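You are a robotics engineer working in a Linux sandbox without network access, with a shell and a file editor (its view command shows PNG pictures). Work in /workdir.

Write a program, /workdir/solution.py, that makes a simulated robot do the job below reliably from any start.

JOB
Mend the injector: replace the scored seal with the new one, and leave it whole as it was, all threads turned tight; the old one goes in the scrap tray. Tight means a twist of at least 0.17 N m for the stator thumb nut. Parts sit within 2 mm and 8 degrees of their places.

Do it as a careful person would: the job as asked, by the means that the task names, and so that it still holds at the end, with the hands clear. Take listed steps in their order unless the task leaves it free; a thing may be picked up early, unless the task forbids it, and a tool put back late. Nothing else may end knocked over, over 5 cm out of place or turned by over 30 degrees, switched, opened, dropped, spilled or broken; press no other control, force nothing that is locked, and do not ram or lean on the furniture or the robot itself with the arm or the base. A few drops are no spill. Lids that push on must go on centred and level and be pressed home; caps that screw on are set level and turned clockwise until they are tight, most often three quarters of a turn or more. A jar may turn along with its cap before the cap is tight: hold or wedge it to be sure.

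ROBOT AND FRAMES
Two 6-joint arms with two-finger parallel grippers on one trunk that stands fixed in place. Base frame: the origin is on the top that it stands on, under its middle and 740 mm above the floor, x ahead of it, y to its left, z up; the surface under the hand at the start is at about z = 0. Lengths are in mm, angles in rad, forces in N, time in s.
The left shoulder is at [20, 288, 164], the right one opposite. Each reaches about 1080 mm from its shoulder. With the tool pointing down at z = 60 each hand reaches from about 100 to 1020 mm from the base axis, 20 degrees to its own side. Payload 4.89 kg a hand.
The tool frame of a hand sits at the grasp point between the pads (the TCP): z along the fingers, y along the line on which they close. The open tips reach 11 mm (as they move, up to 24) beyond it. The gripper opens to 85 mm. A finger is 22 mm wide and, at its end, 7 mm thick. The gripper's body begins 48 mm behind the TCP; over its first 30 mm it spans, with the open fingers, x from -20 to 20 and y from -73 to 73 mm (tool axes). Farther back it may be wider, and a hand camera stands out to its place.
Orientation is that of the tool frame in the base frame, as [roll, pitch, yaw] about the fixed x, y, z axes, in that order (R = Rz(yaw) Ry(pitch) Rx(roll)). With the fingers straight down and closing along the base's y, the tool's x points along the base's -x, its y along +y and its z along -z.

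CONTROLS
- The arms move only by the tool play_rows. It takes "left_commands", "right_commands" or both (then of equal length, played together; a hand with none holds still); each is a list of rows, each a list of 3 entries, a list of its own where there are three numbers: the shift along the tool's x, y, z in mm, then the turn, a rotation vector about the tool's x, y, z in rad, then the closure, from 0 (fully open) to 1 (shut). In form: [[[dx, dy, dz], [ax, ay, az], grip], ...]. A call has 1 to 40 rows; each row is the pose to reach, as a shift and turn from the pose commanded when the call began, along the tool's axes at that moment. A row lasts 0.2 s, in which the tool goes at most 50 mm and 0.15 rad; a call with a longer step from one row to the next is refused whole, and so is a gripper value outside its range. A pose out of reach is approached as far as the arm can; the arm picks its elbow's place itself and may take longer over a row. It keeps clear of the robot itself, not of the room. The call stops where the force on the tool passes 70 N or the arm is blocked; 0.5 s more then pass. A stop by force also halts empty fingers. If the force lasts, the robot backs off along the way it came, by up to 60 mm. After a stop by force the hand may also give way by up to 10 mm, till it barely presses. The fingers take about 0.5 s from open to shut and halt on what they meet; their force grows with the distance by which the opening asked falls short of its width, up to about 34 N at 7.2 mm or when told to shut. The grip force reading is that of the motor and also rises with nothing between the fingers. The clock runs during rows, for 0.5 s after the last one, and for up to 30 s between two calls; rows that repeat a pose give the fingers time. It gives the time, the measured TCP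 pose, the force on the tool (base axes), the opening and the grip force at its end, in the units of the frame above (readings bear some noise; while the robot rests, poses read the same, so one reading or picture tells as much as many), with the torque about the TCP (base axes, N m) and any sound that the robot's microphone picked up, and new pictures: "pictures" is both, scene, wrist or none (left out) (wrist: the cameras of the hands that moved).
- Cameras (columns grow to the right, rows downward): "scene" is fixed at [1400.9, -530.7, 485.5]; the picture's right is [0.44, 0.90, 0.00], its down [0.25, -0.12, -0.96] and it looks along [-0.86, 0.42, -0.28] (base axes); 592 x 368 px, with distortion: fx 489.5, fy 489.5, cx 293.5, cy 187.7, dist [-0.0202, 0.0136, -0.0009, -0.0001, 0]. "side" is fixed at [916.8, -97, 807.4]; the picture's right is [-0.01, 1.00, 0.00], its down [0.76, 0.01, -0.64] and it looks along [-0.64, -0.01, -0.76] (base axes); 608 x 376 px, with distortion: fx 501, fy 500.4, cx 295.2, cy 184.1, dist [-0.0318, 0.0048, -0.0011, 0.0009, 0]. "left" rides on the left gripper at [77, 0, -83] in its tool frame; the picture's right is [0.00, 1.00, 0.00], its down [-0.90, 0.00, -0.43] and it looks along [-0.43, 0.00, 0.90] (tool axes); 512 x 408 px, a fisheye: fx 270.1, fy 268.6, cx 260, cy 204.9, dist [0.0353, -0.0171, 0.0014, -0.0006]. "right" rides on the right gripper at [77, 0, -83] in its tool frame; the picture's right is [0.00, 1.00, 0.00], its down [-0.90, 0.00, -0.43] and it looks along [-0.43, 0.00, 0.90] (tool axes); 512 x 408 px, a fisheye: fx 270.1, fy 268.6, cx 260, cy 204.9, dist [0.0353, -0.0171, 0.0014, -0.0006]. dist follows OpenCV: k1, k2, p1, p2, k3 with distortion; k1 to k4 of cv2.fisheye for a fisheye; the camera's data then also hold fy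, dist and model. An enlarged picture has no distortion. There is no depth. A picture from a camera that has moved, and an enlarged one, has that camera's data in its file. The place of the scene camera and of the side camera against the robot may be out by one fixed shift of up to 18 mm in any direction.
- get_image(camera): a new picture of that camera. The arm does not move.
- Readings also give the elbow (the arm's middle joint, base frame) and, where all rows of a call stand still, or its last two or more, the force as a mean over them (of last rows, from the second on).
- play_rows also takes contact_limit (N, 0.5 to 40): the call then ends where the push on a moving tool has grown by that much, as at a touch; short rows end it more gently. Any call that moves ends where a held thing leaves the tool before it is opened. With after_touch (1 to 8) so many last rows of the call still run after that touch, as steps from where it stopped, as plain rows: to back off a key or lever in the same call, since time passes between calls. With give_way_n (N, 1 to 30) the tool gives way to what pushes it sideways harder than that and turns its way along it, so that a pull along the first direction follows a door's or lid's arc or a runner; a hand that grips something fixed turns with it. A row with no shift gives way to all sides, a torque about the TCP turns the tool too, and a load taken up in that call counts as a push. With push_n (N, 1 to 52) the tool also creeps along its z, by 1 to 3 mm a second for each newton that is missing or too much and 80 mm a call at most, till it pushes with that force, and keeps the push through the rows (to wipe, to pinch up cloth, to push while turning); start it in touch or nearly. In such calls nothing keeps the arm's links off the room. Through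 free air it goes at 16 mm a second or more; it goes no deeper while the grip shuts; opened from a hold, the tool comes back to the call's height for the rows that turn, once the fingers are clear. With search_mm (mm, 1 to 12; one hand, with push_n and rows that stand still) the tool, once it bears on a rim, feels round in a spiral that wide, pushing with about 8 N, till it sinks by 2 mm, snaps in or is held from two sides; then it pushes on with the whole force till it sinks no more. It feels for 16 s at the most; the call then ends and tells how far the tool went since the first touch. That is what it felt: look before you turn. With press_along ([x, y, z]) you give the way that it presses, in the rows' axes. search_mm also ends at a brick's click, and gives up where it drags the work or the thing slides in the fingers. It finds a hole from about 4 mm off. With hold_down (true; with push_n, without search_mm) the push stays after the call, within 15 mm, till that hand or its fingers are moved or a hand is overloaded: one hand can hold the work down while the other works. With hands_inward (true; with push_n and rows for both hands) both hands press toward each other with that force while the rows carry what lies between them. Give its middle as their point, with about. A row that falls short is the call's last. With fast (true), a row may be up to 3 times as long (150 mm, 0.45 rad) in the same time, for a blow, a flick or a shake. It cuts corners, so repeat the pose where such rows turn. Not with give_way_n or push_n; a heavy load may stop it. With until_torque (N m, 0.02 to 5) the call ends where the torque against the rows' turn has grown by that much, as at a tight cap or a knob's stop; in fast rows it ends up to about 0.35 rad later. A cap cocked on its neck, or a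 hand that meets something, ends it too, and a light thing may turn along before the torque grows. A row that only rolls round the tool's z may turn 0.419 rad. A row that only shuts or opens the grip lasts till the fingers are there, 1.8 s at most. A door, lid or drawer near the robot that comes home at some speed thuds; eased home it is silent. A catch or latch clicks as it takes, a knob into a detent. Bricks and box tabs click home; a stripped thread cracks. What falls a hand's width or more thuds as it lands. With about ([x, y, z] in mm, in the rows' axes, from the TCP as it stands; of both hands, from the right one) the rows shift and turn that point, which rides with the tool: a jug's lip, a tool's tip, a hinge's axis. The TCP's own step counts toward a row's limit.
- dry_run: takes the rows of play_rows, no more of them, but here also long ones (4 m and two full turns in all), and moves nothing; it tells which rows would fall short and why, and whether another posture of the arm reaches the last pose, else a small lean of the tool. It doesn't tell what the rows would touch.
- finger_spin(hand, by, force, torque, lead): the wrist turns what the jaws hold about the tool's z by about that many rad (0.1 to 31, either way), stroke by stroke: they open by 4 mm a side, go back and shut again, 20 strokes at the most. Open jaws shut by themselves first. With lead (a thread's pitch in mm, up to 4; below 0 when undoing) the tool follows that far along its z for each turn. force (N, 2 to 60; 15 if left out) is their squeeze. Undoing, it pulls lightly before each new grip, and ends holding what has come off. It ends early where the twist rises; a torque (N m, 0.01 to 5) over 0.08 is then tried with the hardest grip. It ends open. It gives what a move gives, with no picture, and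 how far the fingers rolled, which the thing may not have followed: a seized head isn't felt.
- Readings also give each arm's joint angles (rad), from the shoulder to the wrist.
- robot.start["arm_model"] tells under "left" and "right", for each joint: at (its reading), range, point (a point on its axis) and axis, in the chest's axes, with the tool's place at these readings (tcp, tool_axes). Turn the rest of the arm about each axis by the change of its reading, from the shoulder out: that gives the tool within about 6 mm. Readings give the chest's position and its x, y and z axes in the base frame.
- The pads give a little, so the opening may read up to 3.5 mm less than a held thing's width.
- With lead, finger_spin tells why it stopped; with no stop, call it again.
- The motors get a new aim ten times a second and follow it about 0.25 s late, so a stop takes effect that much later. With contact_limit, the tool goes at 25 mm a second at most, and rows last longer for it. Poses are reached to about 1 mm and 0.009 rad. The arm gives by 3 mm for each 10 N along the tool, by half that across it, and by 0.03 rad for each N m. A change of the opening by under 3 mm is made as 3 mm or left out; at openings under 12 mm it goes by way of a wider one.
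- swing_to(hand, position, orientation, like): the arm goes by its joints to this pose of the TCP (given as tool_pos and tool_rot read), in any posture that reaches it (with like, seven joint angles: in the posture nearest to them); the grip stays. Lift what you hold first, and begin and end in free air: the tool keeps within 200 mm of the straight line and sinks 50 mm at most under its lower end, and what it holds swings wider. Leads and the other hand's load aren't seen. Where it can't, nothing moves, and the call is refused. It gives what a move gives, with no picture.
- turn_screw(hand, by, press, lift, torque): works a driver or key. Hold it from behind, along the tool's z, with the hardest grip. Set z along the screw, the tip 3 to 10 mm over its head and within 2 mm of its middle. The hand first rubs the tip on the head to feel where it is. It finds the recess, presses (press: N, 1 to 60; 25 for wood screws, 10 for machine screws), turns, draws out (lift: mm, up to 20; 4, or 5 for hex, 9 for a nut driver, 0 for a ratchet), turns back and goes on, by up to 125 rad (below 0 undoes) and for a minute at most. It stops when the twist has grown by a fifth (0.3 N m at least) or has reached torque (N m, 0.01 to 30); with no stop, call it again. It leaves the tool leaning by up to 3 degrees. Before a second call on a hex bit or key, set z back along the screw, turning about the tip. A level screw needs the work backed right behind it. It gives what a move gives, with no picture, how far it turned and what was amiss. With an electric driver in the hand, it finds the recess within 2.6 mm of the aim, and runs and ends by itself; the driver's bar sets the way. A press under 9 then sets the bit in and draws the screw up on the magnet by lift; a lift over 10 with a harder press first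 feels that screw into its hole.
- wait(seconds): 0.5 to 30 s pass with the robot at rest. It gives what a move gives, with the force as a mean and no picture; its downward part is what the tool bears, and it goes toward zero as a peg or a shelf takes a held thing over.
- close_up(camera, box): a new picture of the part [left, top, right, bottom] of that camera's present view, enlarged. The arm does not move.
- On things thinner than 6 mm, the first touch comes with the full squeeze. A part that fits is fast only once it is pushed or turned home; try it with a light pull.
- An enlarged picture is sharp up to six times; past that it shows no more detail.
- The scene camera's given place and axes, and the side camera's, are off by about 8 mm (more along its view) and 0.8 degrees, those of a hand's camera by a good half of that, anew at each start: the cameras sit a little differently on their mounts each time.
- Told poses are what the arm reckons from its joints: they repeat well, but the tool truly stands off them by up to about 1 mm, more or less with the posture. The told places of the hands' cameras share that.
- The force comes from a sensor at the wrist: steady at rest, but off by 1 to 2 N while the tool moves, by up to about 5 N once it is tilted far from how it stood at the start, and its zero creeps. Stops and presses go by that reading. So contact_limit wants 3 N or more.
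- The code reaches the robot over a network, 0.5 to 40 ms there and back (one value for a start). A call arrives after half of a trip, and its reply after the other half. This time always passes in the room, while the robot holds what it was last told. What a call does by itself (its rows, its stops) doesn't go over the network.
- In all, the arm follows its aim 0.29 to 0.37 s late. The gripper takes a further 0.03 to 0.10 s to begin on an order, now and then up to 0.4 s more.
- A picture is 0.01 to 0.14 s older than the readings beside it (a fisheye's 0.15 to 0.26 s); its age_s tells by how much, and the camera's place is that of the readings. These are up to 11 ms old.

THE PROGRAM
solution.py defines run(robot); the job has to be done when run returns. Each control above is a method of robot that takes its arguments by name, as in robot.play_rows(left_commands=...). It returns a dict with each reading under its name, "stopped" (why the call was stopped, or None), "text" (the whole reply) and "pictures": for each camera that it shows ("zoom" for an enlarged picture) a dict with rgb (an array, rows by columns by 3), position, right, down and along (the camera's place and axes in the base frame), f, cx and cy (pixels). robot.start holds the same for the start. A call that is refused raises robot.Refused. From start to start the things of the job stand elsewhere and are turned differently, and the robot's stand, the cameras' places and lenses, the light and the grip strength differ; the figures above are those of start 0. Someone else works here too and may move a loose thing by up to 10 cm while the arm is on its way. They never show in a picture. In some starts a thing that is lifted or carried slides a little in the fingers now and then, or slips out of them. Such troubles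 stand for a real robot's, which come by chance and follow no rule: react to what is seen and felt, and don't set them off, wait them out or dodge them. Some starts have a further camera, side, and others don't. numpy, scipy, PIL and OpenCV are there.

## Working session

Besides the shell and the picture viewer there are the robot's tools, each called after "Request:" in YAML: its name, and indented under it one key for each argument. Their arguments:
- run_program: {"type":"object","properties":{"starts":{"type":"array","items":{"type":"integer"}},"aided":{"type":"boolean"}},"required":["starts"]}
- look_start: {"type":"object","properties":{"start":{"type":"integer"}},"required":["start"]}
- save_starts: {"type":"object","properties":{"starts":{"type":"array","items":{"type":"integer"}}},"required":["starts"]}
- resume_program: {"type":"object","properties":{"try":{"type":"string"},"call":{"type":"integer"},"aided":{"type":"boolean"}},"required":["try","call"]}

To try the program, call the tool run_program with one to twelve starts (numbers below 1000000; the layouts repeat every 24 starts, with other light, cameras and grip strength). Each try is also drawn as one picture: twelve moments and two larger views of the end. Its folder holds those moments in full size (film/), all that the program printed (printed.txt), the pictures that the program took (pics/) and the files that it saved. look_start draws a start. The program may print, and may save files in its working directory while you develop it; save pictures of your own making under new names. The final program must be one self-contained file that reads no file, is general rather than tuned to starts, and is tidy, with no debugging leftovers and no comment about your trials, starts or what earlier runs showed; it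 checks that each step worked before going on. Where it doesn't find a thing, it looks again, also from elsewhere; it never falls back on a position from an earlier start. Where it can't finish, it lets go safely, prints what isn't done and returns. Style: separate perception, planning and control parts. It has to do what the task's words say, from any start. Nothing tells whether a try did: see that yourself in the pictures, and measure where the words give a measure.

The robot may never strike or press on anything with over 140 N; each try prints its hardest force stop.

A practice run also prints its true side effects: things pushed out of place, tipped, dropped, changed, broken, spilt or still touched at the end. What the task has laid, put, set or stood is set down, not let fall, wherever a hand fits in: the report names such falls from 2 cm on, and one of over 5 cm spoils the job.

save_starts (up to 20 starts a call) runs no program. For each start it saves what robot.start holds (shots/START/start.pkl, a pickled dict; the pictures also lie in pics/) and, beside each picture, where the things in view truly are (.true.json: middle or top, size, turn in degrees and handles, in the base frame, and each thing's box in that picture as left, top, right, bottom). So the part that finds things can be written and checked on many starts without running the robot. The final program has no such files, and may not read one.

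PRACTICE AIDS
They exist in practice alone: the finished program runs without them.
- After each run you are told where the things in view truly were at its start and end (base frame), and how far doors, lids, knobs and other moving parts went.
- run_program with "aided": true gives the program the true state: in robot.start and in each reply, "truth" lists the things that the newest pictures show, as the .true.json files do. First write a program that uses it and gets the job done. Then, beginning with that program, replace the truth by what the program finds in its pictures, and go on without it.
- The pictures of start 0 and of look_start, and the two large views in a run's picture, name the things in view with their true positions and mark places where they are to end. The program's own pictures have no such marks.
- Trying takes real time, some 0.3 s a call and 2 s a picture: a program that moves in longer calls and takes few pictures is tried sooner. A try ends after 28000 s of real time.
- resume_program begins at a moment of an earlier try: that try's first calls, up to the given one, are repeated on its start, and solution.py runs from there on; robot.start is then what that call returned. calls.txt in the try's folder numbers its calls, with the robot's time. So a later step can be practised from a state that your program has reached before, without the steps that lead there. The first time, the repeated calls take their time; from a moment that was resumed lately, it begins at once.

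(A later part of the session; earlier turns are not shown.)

```bash
cd /workdir && wc -l src/*.py && cat src/a_model.py src/b_perception.py
```

```text
  194 src/a_model.py
  233 src/b_perception.py
  286 src/c_measure.py
  399 src/d_planning.py
  185 src/e_control.py
  683 src/f_job.py
 1980 total
"""Replace the rotor seal of the injector valve.

The parts of this file, in order: dimensions and geometry, perception (pictures in, places out),
planning (places in, poses and paths out), control (poses in, robot calls out) and the job.

Lengths are in mm and angles in rad, in the base frame. A *place* is (x, y, angle) of an upright
thing. A *pose* of a hand is (x, y, z, yaw, lean): yaw is the bearing of the tool's x axis, the
camera's side, and lean turns the fingers from straight down about the line on which they close.
"""
import contextlib
import itertools
from collections import namedtuple

import cv2
import numpy as np
from scipy import ndimage
from scipy.optimize import least_squares
from scipy.spatial.transform import Rotation

# ======================================================================================
# Dimensions and geometry
# ======================================================================================

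TURN = 2 * np.pi
THIRD = TURN / 3

JIG_HALF, JIG_TOP = (71.8, 57.8), 12.0
BODY_RADIUS, FACE_RADIUS, BODY_TOP = 39.0, 38.2, 62.0
STUD_CIRCLE, STUD_RADIUS, STUD_TOP = 30.0, 3.0, 98.0
ROTOR_TOP, PIN_TOP = 67.0, 71.0
SEAL_RADIUS, SEAL_HEIGHT = 16.0, 9.0
SCORE_CIRCLES, SCORE_WIDTH = (4.8, 10.8, 12.85), 0.52
GROOVE_CIRCLE, GROOVE_WIDTH, GROOVE_SPAN = 7.96, 1.3, TURN / 6
STATOR_HEIGHT, FLANGE_HEIGHT, BOSS_RADIUS = 38.0, 22.0, 16.8
PORT_CIRCLE, PORT_RADIUS = 10.5, 2.6
NUT_RADIUS, NUT_HEIGHT, BORE_RADIUS, PITCH = 12.0, 30.0, 3.45, 1.0
STEM_RADIUS, STEM_HEIGHT = 7.0, 18.0
STATOR_TOP = BODY_TOP + STATOR_HEIGHT
NUT_FOOT = BODY_TOP + FLANGE_HEIGHT
NUT_TOP = NUT_FOOT + NUT_HEIGHT
TRAY_HALF, TRAY_FLOOR, TRAY_TOP = (65.0, 50.0), 4.0, 26.0
LEAFLET_HALF, LEAFLET_RIDGE = (210.0, 96.0), (55.0, 265.0)

SIDES = {"left": -1.0, "right": 1.0}
ARM_BASE = {"left": np.array([60.0, 420.0, 164.0]), "right": np.array([60.0, -420.0, 164.0])}
UPPER_ARM, FOREARM, WRIST_OFFSET, WRIST_LINK, TOOL_LENGTH = 425.0, 392.0, 134.0, 100.0, 242.0
ROLL_LIMIT = 2.88
FULL_OPENING, PAD_HALF_WIDTH, PAD_THICKNESS = 85.0, 11.0, 7.0
FINGER_REACH, SHUT_REACH = 22.6, 23.4   # of the tips beyond the TCP: half open, and shut
CAMERA_OFFSET = np.array([77.0, 0.0, -83.0])
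UP = np.array([0.0, 0.0, 1.0])


def wrap(angle, period=TURN):
    """The equivalent of the angle that is nearest to zero."""
    return (angle + period / 2) % period - period / 2


def bearing(angle):
    """Unit vectors in the plane."""
    return np.stack([np.cos(angle), np.sin(angle)], axis=-1)


def ring(centre, radius, count, phase=0.0):
    """Points evenly spaced on a circle."""
    return np.asarray(centre)[:2] + radius * bearing(phase + TURN * np.arange(count) / count)


def at_height(xy, z):
    """Points of the plane, lifted to a height."""
    xy = np.asarray(xy, float)[..., :2]
    return np.concatenate([xy, np.broadcast_to(z, xy.shape[:-1])[..., None]], axis=-1)


def turned(angle):
    """The rotation about the vertical."""
    cos, sin = np.cos(angle), np.sin(angle)
    return np.array([[cos, -sin, 0.0], [sin, cos, 0.0], [0.0, 0.0, 1.0]])


def placed(points, place):
    """Points of a thing's own frame, in the base frame."""
    return np.asarray(points, float) @ turned(place[2]).T + at_height(place, 0.0)


def grid(centre, half, step):
    """A square grid of points in the plane, indexed by row (y) and column (x)."""
    ticks = step * np.arange(-round(half / step), round(half / step) + 1)
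    return np.stack(np.meshgrid(centre[0] + ticks, centre[1] + ticks), axis=-1)


def stud_angle(injector, index=0):
    """The bearing of a stud from the injector's axis."""
    return injector[2] + TURN / 4 + index * THIRD


def tool_axes(pose):
    """The tool's axes, as columns, for one pose or many."""
    pose = np.asarray(pose, float)
    ahead = at_height(bearing(pose[..., 3]), 0.0)
    cos, sin = np.cos(pose[..., 4:5]), np.sin(pose[..., 4:5])
    return np.stack([cos * ahead - sin * UP, np.cross(ahead, UP), -sin * ahead - cos * UP], -1)


def other_side(side):
    return "right" if side == "left" else "left"


def heading_of(side, wrist):
    """The bearing of the arm's plane when its wrist stands over a point."""
    away = np.asarray(wrist)[..., :2] - ARM_BASE[side][:2]
    distance = np.maximum(np.linalg.norm(away, axis=-1), WRIST_OFFSET)
    offset = SIDES[side] * np.arcsin(WRIST_OFFSET / distance)
    return np.arctan2(away[..., 1], away[..., 0]) - offset


def middle_yaw(side, xy):
    """The yaw in the middle of the wrist's range, for fingers that point down at xy."""
    return heading_of(side, xy) + np.pi


def pose_of(side, stance):
    """The pose for a stance: heading, slopes of upper arm and forearm, yaw from heading, lean."""
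    heading, upper, fore, twist, lean = stance
    ahead, aside, _ = turned(heading).T
    pose = np.array([0.0, 0.0, 0.0, heading + np.pi + twist, lean])
    fingers = tool_axes(pose)[:, 2]
    link = np.cross(fingers, aside)
    out, rise = UPPER_ARM * bearing(upper) + FOREARM * bearing(fore)
    pose[:3] = (ARM_BASE[side] + out * ahead + rise * UP + SIDES[side] * WRIST_OFFSET * aside
                + WRIST_LINK * link / np.linalg.norm(link) + TOOL_LENGTH * fingers)
    return pose


class Posture:
    """The arm, elbow up, at each of a number of poses."""

    def __init__(self, side, poses):
        poses = np.atleast_2d(poses)
        self.tcp, self.axes = poses[:, :3], tool_axes(poses)
        base, fingers = ARM_BASE[side], self.axes[..., 2]
        wrist = self.tcp - TOOL_LENGTH * fingers
        heading = heading_of(side, wrist)
        ahead = at_height(bearing(heading), 0.0)
        link = np.cross(fingers, np.cross(UP, ahead))
        off_axis = np.linalg.norm(link, axis=-1)
        link /= off_axis[:, None] + 1e-9
        bend = wrist - WRIST_LINK * link
        out, rise = np.sum((bend - base) * ahead, axis=-1), bend[:, 2] - base[2]
        span = np.hypot(out, rise)
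        spread = (UPPER_ARM ** 2 + span ** 2 - FOREARM ** 2) / (2 * UPPER_ARM * span)
        slope = (np.arctan2(rise, out) + np.arccos(np.clip(spread, -1, 1)))[:, None]
        elbow = base + UPPER_ARM * (np.cos(slope) * ahead + np.sin(slope) * UP)

        roll = np.arctan2(-np.sum(link * self.axes[..., 1], -1),
                          -np.sum(link * self.axes[..., 0], -1))
        wound = poses[:, 3] - heading - np.pi
        self.roll = wound + wrap(roll - wound)
        fore = np.arctan2((bend - elbow)[:, 2], np.sum((bend - elbow) * ahead, axis=-1))
        self.stance = np.stack([heading, slope[:, 0], fore, wound, poses[:, 4]], axis=-1)
        self.reachable = ((span > 130) & (span < 800) & (off_axis > 0.3) & (slope[:, 0] < 2.7)
                          & (np.linalg.norm((wrist - base)[:, :2], axis=-1) > 175))

        aside = SIDES[side] * np.cross(UP, ahead)
        shoulder = np.broadcast_to(base, elbow.shape)
        self.links = [  # as capsules: one end, the other end, radius
            (shoulder - 130 * UP, shoulder + 20 * UP, 66),
            (shoulder + 38 * aside, shoulder + 158 * aside, 60),
            (shoulder + 138 * aside, elbow + 138 * aside, 50),
            (elbow + 147 * aside, elbow + 27 * aside, 55),
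            (elbow + 7 * aside, bend - 127 * aside, 40),
            (bend - 147 * aside, bend, 42),
            (bend - 10 * link, wrist + 10 * link, 42),
            (wrist - 20 * fingers, self.tcp - 88 * fingers, 40)]

    def arm_balls(self):
        """Balls that fill the links: centres, radii and the link of each."""
        counts = (3, 4, 9, 3, 10, 4, 4, 5)
        centres = [np.linspace(a, b, n, axis=1) for (a, b, _), n in zip(self.links, counts)]
        link = np.repeat(np.arange(len(counts)), counts)
        return np.concatenate(centres, axis=1), np.array([r for *_, r in self.links])[link], link

    def hand_balls(self, opening, load=()):
        """Balls that fill the camera, the fingers and a load: centres and radii."""
        finger = [(0, opening / 2 + 6, -10, 13), (0, opening / 2 + 14, -32, 17),
                  (0, 0.3 * opening + 28, -60, 21)]
        finger += itertools.product(np.linspace(-PAD_HALF_WIDTH, PAD_HALF_WIDTH, 5),
                                    opening / 2 + np.linspace(0, PAD_THICKNESS, 3),
                                    (FINGER_REACH, 8), (0,))
        balls = [(62, 0, -92, 24)] + [(x, s * y, z, r) for x, y, z, r in finger for s in (-1, 1)]
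        balls = np.array(balls + list(load), float)
        return self.tcp[:, None] + balls[:, :3] @ self.axes.transpose(0, 2, 1), balls[:, 3]


# ======================================================================================
# Perception
# ======================================================================================

WORK_CENTRE, WORK_HALF = (240.0, 0.0), 560.0
NEIGHBOURS = np.array([d for d in itertools.product((-1.0, 0.0, 1.0), repeat=3) if any(d)])
DIRECTIONS = NEIGHBOURS / np.linalg.norm(NEIGHBOURS, axis=1, keepdims=True)


class Picture:
    """A picture with its camera. Its colours are taken relative to the table's.

    mount corrects the camera's told place (3 shifts in mm, 3 turns in mrad, in its own axes);
    table is the table's colour in this camera, and is taken from the picture if left out.
    """

    def __init__(self, shot, mount=np.zeros(6), table=None):
        self.shot = shot
        self.set_mount(mount)
        rgb = cv2.GaussianBlur(shot["rgb"].astype(np.float32), (0, 0), 0.8)
        log = np.log(rgb + 6)
        colour = np.dstack([log[..., 0] - log[..., 2], log[..., 0] - log[..., 1], log.mean(2)])
        self.table = self._table_colour(colour) if table is None else table
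        warm, red, light = np.moveaxis(colour - self.table, -1, 0)
        hue = red / np.maximum(warm, 0.1)
        yellow = cv2.GaussianBlur(warm - 2 * red, (0, 0), 1.2)
        planes = {
            "bright": (rgb[..., 0] + 1) / 256,
            "light": log[..., 0],
            "warm": warm,
            "table": (np.abs(warm) < 0.085) & (np.abs(yellow) < 0.04) & (light > -0.75),
            "blue": (warm < -0.17) & (yellow < 0.05),
            "grey": (warm > 0.07) & (warm < 0.3) & (yellow < 0.025) & (light > -0.3),
            "cream": (warm > 0.13) & (warm < 0.42) & (yellow > 0.03) & (light > -0.6),
            "tan": (warm > 0.42) & (warm < 1.0) & (hue > 0.27) & (hue < 0.42),
            "yellowish": (warm > 0.3) & (yellow > 0.06),
            "brass": (warm > 0.8) & (hue < 0.3),
            "brown": (warm > 0.42) & (hue > 0.42) & (hue < 0.65),
            "red": (warm > 0.5) & (hue > 0.7)}
        self.planes = {name: plane.astype(np.float32) for name, plane in planes.items()}

    def set_mount(self, mount):
        told = np.stack([self.shot[name] for name in ("right", "down", "along")], axis=1)
        self.position = self.shot["position"] + told @ mount[:3]
        self.axes = told @ Rotation.from_rotvec(mount[3:] / 1000).as_matrix()

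    def _table_colour(self, colour):
        """The table is the bluest colour that covers much of the work area."""
        seen = self.read(colour, at_height(grid(WORK_CENTRE, 280, 8), 0.0)).reshape(-1, 3)
        seen = seen[seen[:, 2] > 4.0]
        levels = np.arange(-0.5, 0.2, 0.01)
        counts = np.array([np.sum(np.abs(seen[:, 0] - level) < 0.03) for level in levels])
        level = levels[np.argmax(counts > 0.3 * counts.max())]
        for _ in range(5):
            table = np.median(seen[np.abs(seen[:, 0] - level) < 0.05], axis=0)
            level = table[0]
        return table

    def project(self, points):
        """Pixel places (column, row) of points in space."""
        shot, local = self.shot, (np.asarray(points, float) - self.position) @ self.axes
        aside = np.hypot(local[..., 0], local[..., 1]) + 1e-9
        if shot.get("model") == "fisheye":
            angle = np.arctan2(aside, local[..., 2])
            radius = angle * np.polyval([*shot["dist"][::-1], 1.0], np.minimum(angle, 1.3) ** 2)
        else:
            radius = aside / np.maximum(local[..., 2], 1.0)
        focal = np.array([shot["f"], shot.get("fy", shot["f"])])
        return local[..., :2] * (radius / aside)[..., None] * focal + [shot["cx"], shot["cy"]]

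    def read(self, plane, points):
        """A plane's values where points in space appear; 0 outside the picture."""
        image = self.planes[plane] if isinstance(plane, str) else plane
        pixels = self.project(points).astype(np.float32)
        count = pixels.size // 2
        block = np.resize(pixels, (count // 1024 + 1, 1024, 2))
        values = cv2.remap(image, block, None, cv2.INTER_LINEAR).reshape((-1,) + image.shape[2:])
        return values[:count].reshape(pixels.shape[:-1] + image.shape[2:])

    def covered_by(self, centres, radii):
        """The mask of the pixels that some balls cover."""
        mask = np.zeros(self.shot["rgb"].shape[:2], np.uint8)
        for centre, radius in zip(centres, radii):
            if (centre - self.position) @ self.axes[:, 2] > radius:
                outline = self.project(centre + radius * DIRECTIONS).astype(np.int32)
                cv2.fillConvexPoly(mask, cv2.convexHull(outline), 1)
        return mask > 0


# ---- Templates: terms of (plane, points in the thing's frame, weight); the first gives seeds.

def disc(radius, z, centre=(0.0, 0.0)):
    return at_height(np.vstack([ring(centre, radius, 8), ring(centre, radius / 2, 4)]), z)


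def circle(radius, z, count=16, phase=0.0):
    return at_height(ring((0.0, 0.0), radius, count, phase), z)


def border(half, grow, z, count=6):
    """Points along the four sides of a rectangle that is grown by a margin."""
    x, y = np.add(half, grow)
    corners = [(x, -y), (x, y), (-x, y), (-x, -y), (x, -y)]
    sides = [np.linspace(a, b, 2 * count + 1)[1::2] for a, b in zip(corners, corners[1:])]
    return at_height(np.vstack(sides), z)


STUDS = ring((0.0, 0.0), STUD_CIRCLE, 3, TURN / 4)
PORTS = ring((0.0, 0.0), PORT_CIRCLE, 6)
GROOVE_ANGLES = (THIRD * np.arange(3)[:, None] - TURN / 4 + np.linspace(-0.45, 0.45, 9)).ravel()

JIG_LOOK = [("blue", border(JIG_HALF, -8, JIG_TOP), 0.8), ("grey", disc(30, BODY_TOP), 0.1),
            ("blue", border(JIG_HALF, 10, JIG_TOP), -0.8), ("table", border(JIG_HALF, 14, 0), 0.1)]
INJECTOR_LOOK = [("brass", np.vstack([disc(8, NUT_TOP - 5, stud) for stud in STUDS]), 1.0),
                 ("brass", at_height(-STUDS, NUT_TOP), -0.3)] + JIG_LOOK
TRAY_LOOK = [("red", border(TRAY_HALF, -5, TRAY_TOP), 0.6), ("red", disc(30, TRAY_TOP), 0.4),
             ("red", border(TRAY_HALF, 5, TRAY_TOP), -0.3), ("red", border(TRAY_HALF, 3, 0), -0.3),
             ("red", border(TRAY_HALF, -8, 0), 0.3)]


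def small_thing_look(plane, radius, z):
    """A patch of one colour on the table."""
    return [(plane, disc(0.7 * radius, z), 0.6), (plane, circle(radius + 14, z), -0.4),
            ("table", circle(radius + 18, z), 0.4)]


def score(picture, template, places):
    """How well a template fits at each place."""
    cos, sin = np.cos(places[:, 2:]), np.sin(places[:, 2:])
    total = 0.0
    for plane, points, weight in template:
        x, y, z = points.T
        xy = np.stack([places[:, :1] + cos * x - sin * y, places[:, 1:2] + sin * x + cos * y], -1)
        total = total + weight * picture.read(plane, at_height(xy, z)).mean(axis=1)
    return total


def places_around(place, reach, step, turns=(0.0,)):
    points = grid(place, reach, step).reshape(-1, 2)
    return np.vstack([at_height(points, place[2] + turn) for turn in turns])


def best_place(picture, template, places):
    scores = score(picture, template, places)
    return scores.max(), places[scores.argmax()]


def find_all(picture, template, period=0.0):
    """Where in the work area a template fits, as (score, place), best first.

    period is the turn after which the template repeats itself; 0 for a round one.
    """
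    plane, points, _ = template[0]
    size = np.linalg.norm(points[:, :2], axis=1).max()
    area = grid(WORK_CENTRE, WORK_HALF, 4)
    blobs = ndimage.gaussian_filter(picture.read(plane, at_height(area, points[0, 2])), size / 5)
    peaks = (blobs == ndimage.maximum_filter(blobs, 9)) & (blobs > 0.08)
    turns = np.arange(0, period, 0.2) if period else [0.0]
    nudges = np.linspace(-0.12, 0.12, 7) if period else [0.0]
    found = []
    for seed in area[peaks][np.argsort(-blobs[peaks])][:30]:
        places = places_around([*seed, 0.0], 0.6 * size, size / 6, turns)
        _, place = best_place(picture, template, places)
        places = places_around(place, max(size / 6, 6), 1.5, nudges)
        scores = score(picture, template, places)
        found.append((scores.max(), places[scores > scores.max() - 0.02].mean(axis=0)))
    return sorted(found, key=lambda hit: -hit[0])


def climb(merit, point, moves):
    """A peak of a function, as (value, point), by moves that get smaller and smaller."""
    best = merit(point)
    for scale in (1, 1 / 2, 1 / 4, 1 / 8):
        for _ in range(10):
            values = [merit(point + scale * move) for move in moves]
            if max(values) <= best:
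                break
            best, point = max(values), point + scale * moves[np.argmax(values)]
    return best, point


def find_leaflet(views, injector):
    """The place of the leaflet that stands facing the injector, or None.

    views are pairs of a picture and the mask of the robot in it.
    """
    (x, y), (ridge, top) = LEAFLET_HALF, LEAFLET_RIDGE
    panel = np.array([(-x, -y, 0), (x, -y, 0), (x, ridge, top), (-x, ridge, top)])
    foot = np.array([(-x, -y, 0), (x, -y, 0), (x, y, 0), (-x, y, 0)])
    faces = [np.vstack(np.linspace(face, np.roll(face, -1, 0), 6, endpoint=False, axis=1))
             for face in (panel, foot)]
    votes = []
    for picture, robot in views:
        planes = picture.planes
        vote = planes["cream"] - 1.5 * planes["table"] - 0.3 * planes["grey"]
        votes.append((picture, np.where(robot, np.float32(0), vote)))

    def overlap(place):
        total = 0.0
        for picture, vote in votes:
            mask = np.zeros(vote.shape, np.uint8)
            for face in faces:
                cv2.fillPoly(mask, [picture.project(placed(face, place)).astype(np.int32)], 1)
            total += cv2.mean(vote, mask)[0] * cv2.countNonZero(mask)
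        return total

    sheet = np.vstack(np.linspace(np.linspace(panel[0], panel[1], 17)[1::2],
                                  np.linspace(panel[3], panel[2], 17)[1::2], 9)[1::2])
    places = places_around([*WORK_CENTRE, 0.0], WORK_HALF, 40, np.arange(0, TURN, TURN / 24))
    away = places[:, :2] - injector[:2]
    places = places[np.abs(wrap(np.arctan2(-away[:, 0], away[:, 1]) - places[:, 2])) < 1.2]
    scores = sum(score(picture, [(vote, sheet, 1.0)], places) for picture, vote in votes)
    results = []
    for _ in range(8):
        seed = places[scores.argmax()]
        results.append(climb(overlap, seed, NEIGHBOURS * [24, 24, 24 / x]))
        near = np.linalg.norm(places[:, :2] - seed[:2], axis=1) < 90
        scores[near & (np.abs(wrap(places[:, 2] - seed[2])) < 0.6)] = -np.inf
    pixels, place = max(results, key=lambda result: result[0])
    return place if pixels > 1500 else None


def seal_in_tray(picture, tray):
    """Whether the old seal is seen on the tray's floor."""
    floor = [(x, y, TRAY_FLOOR + SEAL_HEIGHT) for x in range(-56, 57) for y in range(-40, 41)]
    return picture.read("brown", placed(floor, tray)).sum() > SEAL_RADIUS * SEAL_HEIGHT / 2


def bare_table(pictures, points):
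    """Which points of the table's plane are seen to be bare table."""
    return np.max([p.read("table", at_height(points, 0.0)) for p in pictures], axis=0) > 0.5
```

```bash
cd /workdir && cat src/f_job.py | head -520
```

```text
# ======================================================================================
# Skills
# ======================================================================================

TRIES = 8


class NoRoom(Mishap):
    """The hand can't get where it is wanted; nothing has moved."""


class Part:
    """A part and what is known of it. It is "fitted", "loose", "held" or "lost".

    seat is where its foot belongs, in the injector's frame; place is where it last was, and
    axis the way its top then pointed. A loose part stands upright on the table.
    """

    def __init__(self, name, kind, seat, state="fitted"):
        self.name, self.kind, self.seat, self.state = name, kind, np.array(seat), state
        self.place, self.axis = None, UP

    def note(self, state, lie):
        self.state, self.place, self.axis = state, np.r_[lie.centre[:2], lie.angle], lie.axis


class Bench:
    """What is known of the work place, and the skills of looking, fetching and laying down."""

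    def __init__(self, robot):
        self.hands = {side: Hand(robot, side) for side in SIDES}
        self.hand = self.hands["left"]
        self.injector = self.tray = self.leaflet = self.table = None
        self.nuts = [Part(f"{rank} nut", NUT, (*stud, NUT_FOOT))
                     for rank, stud in zip(("first", "second", "third"), STUDS)]
        self.stator = Part("stator", STATOR, (0, 0, BODY_TOP))
        self.old_seal = Part("old seal", OLD_SEAL, (0, 0, ROTOR_TOP))
        self.new_seal = Part("new seal", NEW_SEAL, (0, 0, ROTOR_TOP), "loose")
        self.parts = [*self.nuts, self.stator, self.old_seal, self.new_seal]
        self.held = self.grip = None

    def seat_of(self, part):
        return np.r_[placed(part.seat, self.injector)[:2], self.injector[2]]

    def standing(self):
        """The parts whose whereabouts are known, each with its place and the height of its foot."""
        for part in self.parts:
            if part.state == "fitted" and self.injector is not None:
                yield part, self.seat_of(part), part.seat[2]
            elif part.state == "loose" and part.place is not None:
                yield part, part.place, 0.0

    # ---- Moving

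    def solids(self):
        solids = bench_solids(self.injector, self.tray, self.leaflet)
        for part, place, foot in self.standing():
            name = "injector" if part.state == "fitted" else part.name
            solids += [post(name, place, radius, foot + top) for radius, top in part.kind.cylinders]
        return solids

    def space(self, opening=None):
        idle = self.hands[other_side(self.hand.side)]
        solids = self.solids() + arm_solids(idle.side, idle.aim)
        if self.held:
            return Space(self.hand.side, solids, self.held.kind.gape, self.grip.load)
        return Space(self.hand.side, solids, opening or self.hand.opening)

    def space_at_injector(self, opening=None):
        return self.space(opening).without("injector", "bracket")

    def travel(self, goals, opening=None):
        """Brings the hand over the first of some poses that it can get to, and gives that pose."""
        failed = []
        for goal in goals:
            if any(np.all(np.abs(goal - other) < [25, 25, 25, 0.25, 0.1]) for other in failed):
                continue
            ways = paths(self.space(opening), self.hand.aim, raised(goal, CRUISE))
            for corners in itertools.islice(ways, 4):
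                if self.hand.can_reach([*corners, goal]):
                    self.hand.move(*corners, opening=opening)
                    return goal
            failed.append(goal)
            if len(failed) == TRIES:
                break
        raise NoRoom("there is no free way for the hand")

    def withdraw(self):
        """Lifts the hand straight up, clear of the parts."""
        self.hand.move(raised(self.hand.aim, CRUISE))

    def make_room(self, room_for, workers=SIDES):
        """Chooses the arm for some work and parks the other."""
        poses = {side: hand.aim for side, hand in self.hands.items()}
        solids = bench_solids(self.injector, self.tray, self.leaflet)
        plan = share_work(poses, solids, room_for, workers)
        if plan is None:
            raise NoRoom("the other arm can't get out of the way")
        side, path = plan
        self.hand = self.hands[side]
        self.hands[other_side(side)].move(*path)

    def make_way(self, kind, place):
        """Parks the idle arm anew if it stands too close to a part that has strayed."""
        side, idle = self.hand.side, self.hands[other_side(self.hand.side)]
        over = rolled(side, at_height(place, kind.hold), 9)
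        if np.median(Space(side, arm_solids(idle.side, idle.aim), kind.gape).shaft(over)) < 10:
            loose = [(part.kind, part.place) for part in self.parts if part.state == "loose"]
            loose.append((kind, place))
            self.make_room(lambda space: job_room(space, self.injector, self.tray, loose), [side])

    # ---- Looking

    def robot_mask(self, picture):
        pole = np.linspace((0, 0, 115), (-162, 0, 850), 30)
        mask = picture.covered_by(pole, np.full(len(pole), 22.0))
        for side, hand in self.hands.items():
            centres, radii, _ = Posture(side, hand.aim).arm_balls()
            mask |= picture.covered_by(centres[0], radii)
        return mask

    def spot(self, pictures, look, least, period=0.0):
        """Where a template fits, best first, leaving out what is only drawn on the leaflet."""
        sheet = Space(self.hand.side, leaflet_solids(self.leaflet, 0.0)[:1]
                      if self.leaflet is not None else [])
        hits = []
        for picture in pictures:
            for fit, place in find_all(picture, look, period):
                sight = np.linspace(picture.position, at_height(place, look[0][1][0, 2]), 200)
                if fit >= least and np.min(sheet.distance(sight)) > 3:
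                    hits.append((fit, place))
        return [place for _, place in sorted(hits, key=lambda hit: -hit[0])]

    def search(self, near, look, least, period=0.0):
        """Yields the places where a template fits, from one wide view after another."""
        for centre in (near[:2], *ring(near, 170, 4), WORK_CENTRE):
            for turn in (0.0, -2.1, 2.1):
                yaw = middle_yaw(self.hand.side, centre) + turn
                try:
                    self.travel(viewing_poses(self.space(), [*centre, 0.0], yaw, 340.0, (0, 60)))
                except NoRoom:
                    continue
                places = self.spot([self.hand.wide_view()], look, least, period)
                for place in sorted(places, key=lambda p: np.linalg.norm(p[:2] - near[:2]))[:4]:
                    place[2] = near[2] + (wrap(place[2] - near[2], period) if period else 0.0)
                    yield place

    def look_at(self, name, place, top, radius, yaw=None, **view):
        target = at_height(place, top)
        yaw = self.hand.aim[3] if yaw is None else yaw
        pose = self.travel(viewing_poses(self.space(), target, yaw, name=name, **view))
        if pose[2] < CRUISE:
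            self.hand.move(pose)
        return self.hand.close_view(target, radius)

    def sight_injector(self, yaw=None):
        """Measures anew where the injector stands."""
        known = self.injector
        for guess in itertools.chain([known], self.search(known, JIG_LOOK, 0.55, TURN / 2)):
            self.injector, fit = guess, 0.0
            if self.stator.state == "fitted":
                picture = self.look_at("injector", guess, STATOR_TOP, 45, yaw)
                fix, fit = measure(picture, PORT_MARKS, guess, STATOR_TOP, 12)
            if fit < 0.7:
                picture = self.look_at("injector", guess, JIG_TOP, 100, yaw)
                fix, fit = measure(picture, BODY_MARKS, guess, 0.0, 12, tolerance=0.5)
            if fit > 0.45:
                self.injector = fix[:3]
                return
        self.injector = known
        raise Mishap("the injector isn't to be seen")

    def sight_tray(self):
        """Finds anew where the tray stands, and gives a picture of it."""
        for guess in itertools.chain([self.tray], self.search(self.tray, TRAY_LOOK, 0.7, TURN / 2)):
            self.travel(viewing_poses(self.space(), at_height(guess, TRAY_TOP), self.hand.aim[3],
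                                      name="tray"))
            picture = self.hand.wide_view()
            places = self.spot([picture], TRAY_LOOK, 0.8, TURN / 2)
            if places:
                self.tray = places[0]
                return picture
        raise Mishap("the scrap tray isn't to be seen")

    def sight(self, part):
        """Measures anew where a loose part stands."""
        kind = part.kind
        picture = self.look_at(part.name, part.place, kind.height, kind.radius + 24)
        fix, fit = measure(picture, kind.marks, part.place, kind.height, 22)
        if fit < 0.7:
            part.state = "lost"
            raise Mishap(f"the {part.name} isn't where it was")
        part.place = fix[:3]

    def views_around(self, near):
        """Yields close views of a spot from three sides."""
        high = np.linalg.norm(near[:2] - self.injector[:2]) < BODY_RADIUS + 10
        middle = middle_yaw(self.hand.side, near)
        for turn in np.copysign(2.1, self.hand.aim[3] - middle) * np.array([1, 0, -1]):
            yield self.look_at("injector" if high else "", near, 60.0 if high else 15.0, 75,
                               middle + turn, height=200.0, setbacks=(-25.0, 0.0, 35.0))

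    def examine(self, part, near):
        """Looks round a spot for a part that may lie anyhow: its lie, or None."""
        if part is self.stator:
            return stator_lie(self.views_around(near), near)
        twins = [at_height(place, foot + other.kind.centre - 4)
                 for other, place, foot in self.standing() if other.kind is part.kind]
        return small_part_lie(self.views_around(near), near, part.kind, twins, part.axis)

    def locate(self, part):
        """Finds the lie of a lost part, wherever it is."""
        tried = [place for other, place, _ in self.standing()
                 if other.kind is part.kind and other.state == "loose"]
        for guess in itertools.chain([part.place], self.search(part.place, part.kind.look, 0.4)):
            if any(np.linalg.norm(guess[:2] - place[:2]) < 15 for place in tried):
                continue
            tried.append(guess)
            with contextlib.suppress(NoRoom):
                self.make_way(part.kind, guess)
                lie = self.examine(part, guess)
                if lie:
                    return lie
        raise Mishap(f"the {part.name} isn't to be seen")

    # ---- Handling

    def close_on(self, part, poses, width):
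        """Comes down on a part with open fingers, gently, and grips it where it has that width."""
        hand = self.hand
        pose = self.travel(poses, width + 10)
        over_injector = np.linalg.norm(pose[:2] - self.injector[:2]) < 2 * BODY_RADIUS
        top = max(NUT_TOP if over_injector else STATOR_HEIGHT, pose[2] - 12)
        hand.settle(raised(pose, top + 28))
        early = hand.feel(pose[2], 8.0, 4.0) and hand.pose[2] > pose[2] + 2.5
        if not early:
            hand.jaws(width - 10)
        if early or abs(hand.width - width) > 2.5:
            part.state = "lost"
            raise Mishap(f"the {part.name} isn't between the fingers")

    def take(self, part):
        """Notes that the hand has a part in the usual grip."""
        pose, kind = self.hand.pose, part.kind
        shift = np.copysign(kind.shift, (part.place[:2] - pose[:2]) @ bearing(pose[3]))
        centre = pose[:3] + tool_axes(pose) @ [shift, 0.0, kind.hold - kind.centre]
        if part.state == "loose":
            centre[2] = kind.centre
        self.held, part.state = part, "held"
        self.grip = Grip(kind, pose, Lie(centre, part.place[2], UP))

    def lift(self, height, force):
        """Draws the held part up, with no more than a force, and lifts it clear."""
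        if self.hand.feel(height, force):
            raise Mishap(f"the {self.held.name} sticks")
        self.withdraw()

    def check_grip(self):
        """Measures how the held part sits in the fingers; tells whether that could be seen."""
        if not self.hand.holds:
            raise Mishap(f"the {self.held.name} has left the fingers")
        if not self.grip.level:
            return False
        pose, kind = self.hand.pose, self.held.kind
        centre, angle, _ = self.grip.lie(pose)
        top, guess = centre + kind.rests[2] * UP, np.r_[centre[:2], angle]
        picture = self.hand.close_view(top, 24)
        marks = PORT_MARKS if kind is STATOR else kind.marks
        fix, fit = measure(picture, marks, guess, top[2], 12, free=True)
        if fit < 0.7:
            return False
        if np.hypot(*fix[4:]) < 0.06 and abs(fix[3] - top[2]) < 1.5:
            fix, _ = measure(picture, marks, guess, top[2], 12)
        self.grip = Grip(kind, pose, lie_of(kind, fix))
        return True

    def release(self, state):
        part, self.held = self.held, None
        part.note(state, self.grip.lie(self.hand.pose))
        self.hand.jaws(max(part.kind.gape, self.hand.width + 8))

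    def pick(self, part, later_room=np.inf):
        """Picks up a loose part. later_room is the clearance that each grip will have in use."""
        self.sight(part)
        poses = grip_poses(self.hand.side, part.kind, part.place, 0.0)
        rooms = self.space(part.kind.gape).without(part.name).shaft(poses)
        self.close_on(part, ranked(poses, np.minimum(rooms, later_room), self.hand.aim[3]),
                      part.kind.width)
        self.take(part)
        self.withdraw()

    def lower(self, spots, foot, space):
        """Sets the held part down on one of some spots, by touch, and lets go."""
        hand, part, lean = self.hand, self.held, None
        while lean != self.grip.lean:   # a part that has tipped in the fingers needs a new plan
            pose = self.travel(self.table.landings(space, self.grip, spots, foot, hand.aim[3]))
            spot, lean = self.grip.lie(pose).centre, self.grip.lean
            seen = self.check_grip()
        pose = self.grip.pose(spot, foot, pose[3])
        hand.move(raised(pose, pose[2] + 30))
        hand.feel(pose[2] - 5, 4.0)
        if hand.pose[2] > pose[2] + (5 if seen else 15):
            self.table.strike_out(spot)
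            raise Mishap(f"the {part.name} has met something on its way down")
        self.release("loose")
        self.withdraw()

    def set_aside(self):
        """Sets the held part down on a free spot of the table."""
        space = self.space()
        self.lower(self.table.free_spots(space, self.held.kind, self.injector), 0.0, space)

    def seize(self, part, lie, force=20.0):
        """Picks up a part that lies anyhow, if it can be so that it can be set down upright."""
        kind, hand = part.kind, self.hand
        for width, by_ends in ((kind.width, False), (kind.height, True)):
            poses, merits = odd_grips(hand.side, kind, lie, by_ends)
            rooms = self.space(width + 10).shaft(poses) if len(poses) else merits
            poses = ranked(poses, np.minimum(5 * rooms, 15 + rooms / 3), hand.aim[3], merits)
            if poses:
                break
        self.close_on(part, poses, width)
        self.held, self.grip, part.state = part, Grip(kind, hand.pose, lie), "held"
        self.lift(hand.aim[2] + 40, force)

    def state_of(self, part, lie):
        """Whether a part that lies so is fitted, loose and ready to be picked up, or still lost."""
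        kind, foot = part.kind, lie.centre[2] - part.kind.centre
        if lie.axis[2] < np.cos(0.12):
            return "lost"
        if (np.linalg.norm(lie.centre[:2] - self.seat_of(part)[:2]) < 2.5
                and abs(foot - part.seat[2]) < (10 if kind is NUT else 3.2)):
            return "fitted"
        poses = grip_poses(self.hand.side, kind, np.r_[lie.centre[:2], lie.angle], 0.0)
        return "loose" if foot < 3 and np.median(self.space(kind.gape).shaft(poses)) > 3 else "lost"

    def retrieve(self, part):
        """Finds a lost part and, unless it is on its seat, gets it to stand ready on the table."""
        self.sight_injector()
        for _ in range(TRIES):
            lie = self.locate(part)
            part.note(self.state_of(part, lie), lie)
            if part.state != "lost":
                return
            self.seize(part, lie)
            self.set_aside()
            part.state = "lost"
        raise Mishap(f"the {part.name} can't be stood up")

    def let_go(self):
        """Leaves the hand empty and clear of the parts."""
        hand = self.hand
        hand.strain(hand.pose[2])
        if self.held and (not hand.holds or hand.feel(max(CRUISE, hand.aim[2]), 15.0, 4.0)):
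            self.release("lost")
        if self.held:
            return self.set_aside()
        if hand.holds:
            hand.jaws(min(hand.width + 10, FULL_OPENING))
        hand.feel(max(CRUISE, hand.aim[2]), 15.0, 5.0)

    def recover(self):
        """After a mishap: brings the hand and all parts into a known state."""
        self.let_go()
        for part in self.parts:
            if part.state == "lost" and part is not self.old_seal:
                self.retrieve(part)


# ======================================================================================
# The job
# ======================================================================================

THREAD_TURNS = 5.5      # a nut is neither free nor tight before this many turns
SNUG_TORQUE, TIGHT_TORQUE, ENOUGH_TORQUE = 0.1, 0.38, 0.25
PUSH, PUSH_STEP = TURN / 12, 0.02   # a slow turn with the hardest grip, and its rows
NUDGES = [(0.0, 0.0), *ring((0, 0), 1.3, 3), *ring((0, 0), 1.3, 3, np.pi), *ring((0, 0), 2.6, 10)]


class Job(Bench):
    """The steps of the repair. Each can be taken up again after a mishap."""

    def steps(self):
        yield "find the parts", self.survey, ()
        yield "measure the injector", self.calibrate_camera, ()
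        for nut in self.nuts:
            yield f"take off the {nut.name}", self.remove_nut, (nut,)
        yield "take off the stator", self.remove_stator, ()
        yield "put the old seal in the scrap tray", self.scrap_old_seal, ()
        yield "fit the new seal", self.fit_new_seal, ()
        yield "put the stator back", self.fit_stator, ()
        for nut in self.nuts:
            yield f"screw the {nut.name} tight", self.fit_nut, (nut,)

    def attempt(self, step, arguments):
        for tries_left in reversed(range(TRIES)):
            try:
                if tries_left < TRIES - 1:
                    self.recover()
                return step(*arguments)
            except Mishap as mishap:
                if not tries_left:
                    raise
                print(f"Trying again: {mishap}.")

    def survey(self):
        """Finds the things from above, and chooses the arm that can reach them all."""
        views = []
        for veer in (0.0, 0.9, -0.9):
            for side, hand in self.hands.items():
                hand.move(*survey_path(side, hand.aim, veer))
            for hand in self.hands.values():
                picture = hand.wide_view()
                views.append((picture, self.robot_mask(picture)))
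            pictures = [picture for picture, _ in views]
            injectors = self.spot(pictures, INJECTOR_LOOK, 1.1, TURN)
            trays = self.spot(pictures, TRAY_LOOK, 0.7, TURN / 2)
            if injectors and trays:
                break
        else:
            raise Mishap("the injector or the scrap tray isn't to be seen")
        self.injector, self.tray = injectors[0], trays[0]
        self.leaflet = find_leaflet(views, self.injector)
        self.table = Table(pictures)
        seals = self.spot(pictures, NEW_SEAL.look, 0.8)
        self.new_seal.place = seals[0] if seals else self.uncover_seal()
        loose = [(NEW_SEAL, self.new_seal.place)]
        self.make_room(lambda space: job_room(space, self.injector, self.tray, loose))

    def uncover_seal(self):
        """Looks for the new seal from all round with each arm in turn."""
        for side in SIDES:
            over = rolled(side, [*self.injector[:2], 340.0])
            self.make_room(lambda space: space.clearance(over), [side])
            for place in self.search(self.injector, NEW_SEAL.look, 0.75):
                return place
        raise Mishap("the new seal isn't to be seen")

    def calibrate_camera(self):
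        """Finds how the camera sits on the working hand, from views of the injector all round."""
        hand, known = self.hand, self.injector
        hand.jaws(NEW_SEAL.gape)
        middle = middle_yaw(hand.side, known)
        yaws = middle + np.linspace(1, -1, 4) * np.copysign(2.4, hand.aim[3] - middle)
        for guess in itertools.chain([known], self.search(known, INJECTOR_LOOK, 1.1, TURN)):
            picture = self.look_at("injector", guess, NUT_TOP, 90, yaws[0], height=260.0)
            fix, fit = measure(picture, INJECTOR_MARKS, guess, 0.0, 40, free=True, tolerance=0.3)
            if fit > 0.6:
                break
        else:
            raise Mishap("the injector isn't to be seen")
        self.injector, sightings = fix[:3], []
        for yaw, height, setback in zip(yaws, (165, 210, 165, 200), (0, 50, 40, -25)):
            picture = self.look_at("injector", self.injector, NUT_TOP, 60, yaw,
                                   height=height, setbacks=(setback, 0.0))
            fix, fit = measure(picture, INJECTOR_MARKS, self.injector, 0.0, 24, free=True)
            if fit < 0.6:
                raise Mishap("the injector isn't clearly seen")
            sightings.append((picture, fix))
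        mount, place, error = calibrate(sightings, INJECTOR_MARKS, 0.0)
        if error > 0.5:
            raise Mishap("the views of the injector don't agree")
        hand.mount, self.injector = mount, place

    # ---- Taking apart

    def strokes_at(self, nut):
        """The range of yaw in which the hand can turn a nut."""
        point = at_height(self.seat_of(nut), NUT_FOOT + NUT.hold)
        yaws = stroke_range(self.space_at_injector(NUT.gape), point)
        if yaws is None:
            raise Mishap(f"there is no room to turn the {nut.name}")
        return yaws

    def remove_nut(self, nut):
        if nut.state != "fitted":
            return
        self.sight_injector()
        hand, nut.place = self.hand, self.seat_of(nut)
        low, high = self.strokes_at(nut)
        yaw = np.clip(hand.aim[3], low, high - PUSH)
        pose = np.r_[nut.place[:2], NUT_FOOT + NUT.hold, yaw, 0.0]
        self.close_on(nut, [pose], NUT.width)
        hand.wind(("roll", yaw + PUSH), step=PUSH_STEP)
        turns, stroke = 0.0, (high - low) / TURN
        while turns < 2 * THREAD_TURNS:
            rise = min(PITCH * stroke, pose[2] + PITCH * (THREAD_TURNS + 1) - hand.aim[2])
            hand.wind(("jaws", NUT.gape), ("roll", low), ("jaws", NUT.width - 4.4),
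                      ("rise", rise), ("roll", high))
            turns += stroke
            if turns > THREAD_TURNS:
                height = hand.aim[2]
                hand.jaws(NUT.width - 10)
                if not hand.feel(height + 12, 6.0):
                    break
                hand.strain(height)
        else:
            raise Mishap(f"the {nut.name} doesn't come off")
        self.take(nut)
        self.withdraw()
        self.set_aside()

    def pull_off(self, part, force):
        """Takes up a part that sits on the injector's axis."""
        self.sight_injector()
        part.place, kind = self.injector, part.kind
        poses = grip_poses(self.hand.side, kind, part.place, part.seat[2])
        rooms = self.space_at_injector(kind.gape).shaft(poses)
        self.close_on(part, ranked(poses, rooms, self.hand.aim[3]), kind.width)
        self.take(part)
        self.lift(STUD_TOP + kind.hold + 6, force)

    def remove_stator(self):
        if self.stator.state == "fitted":
            self.pull_off(self.stator, 18.0)
            self.set_aside()

    def scrap_old_seal(self):
        seal = self.old_seal
        if seal.state == "fitted":
```

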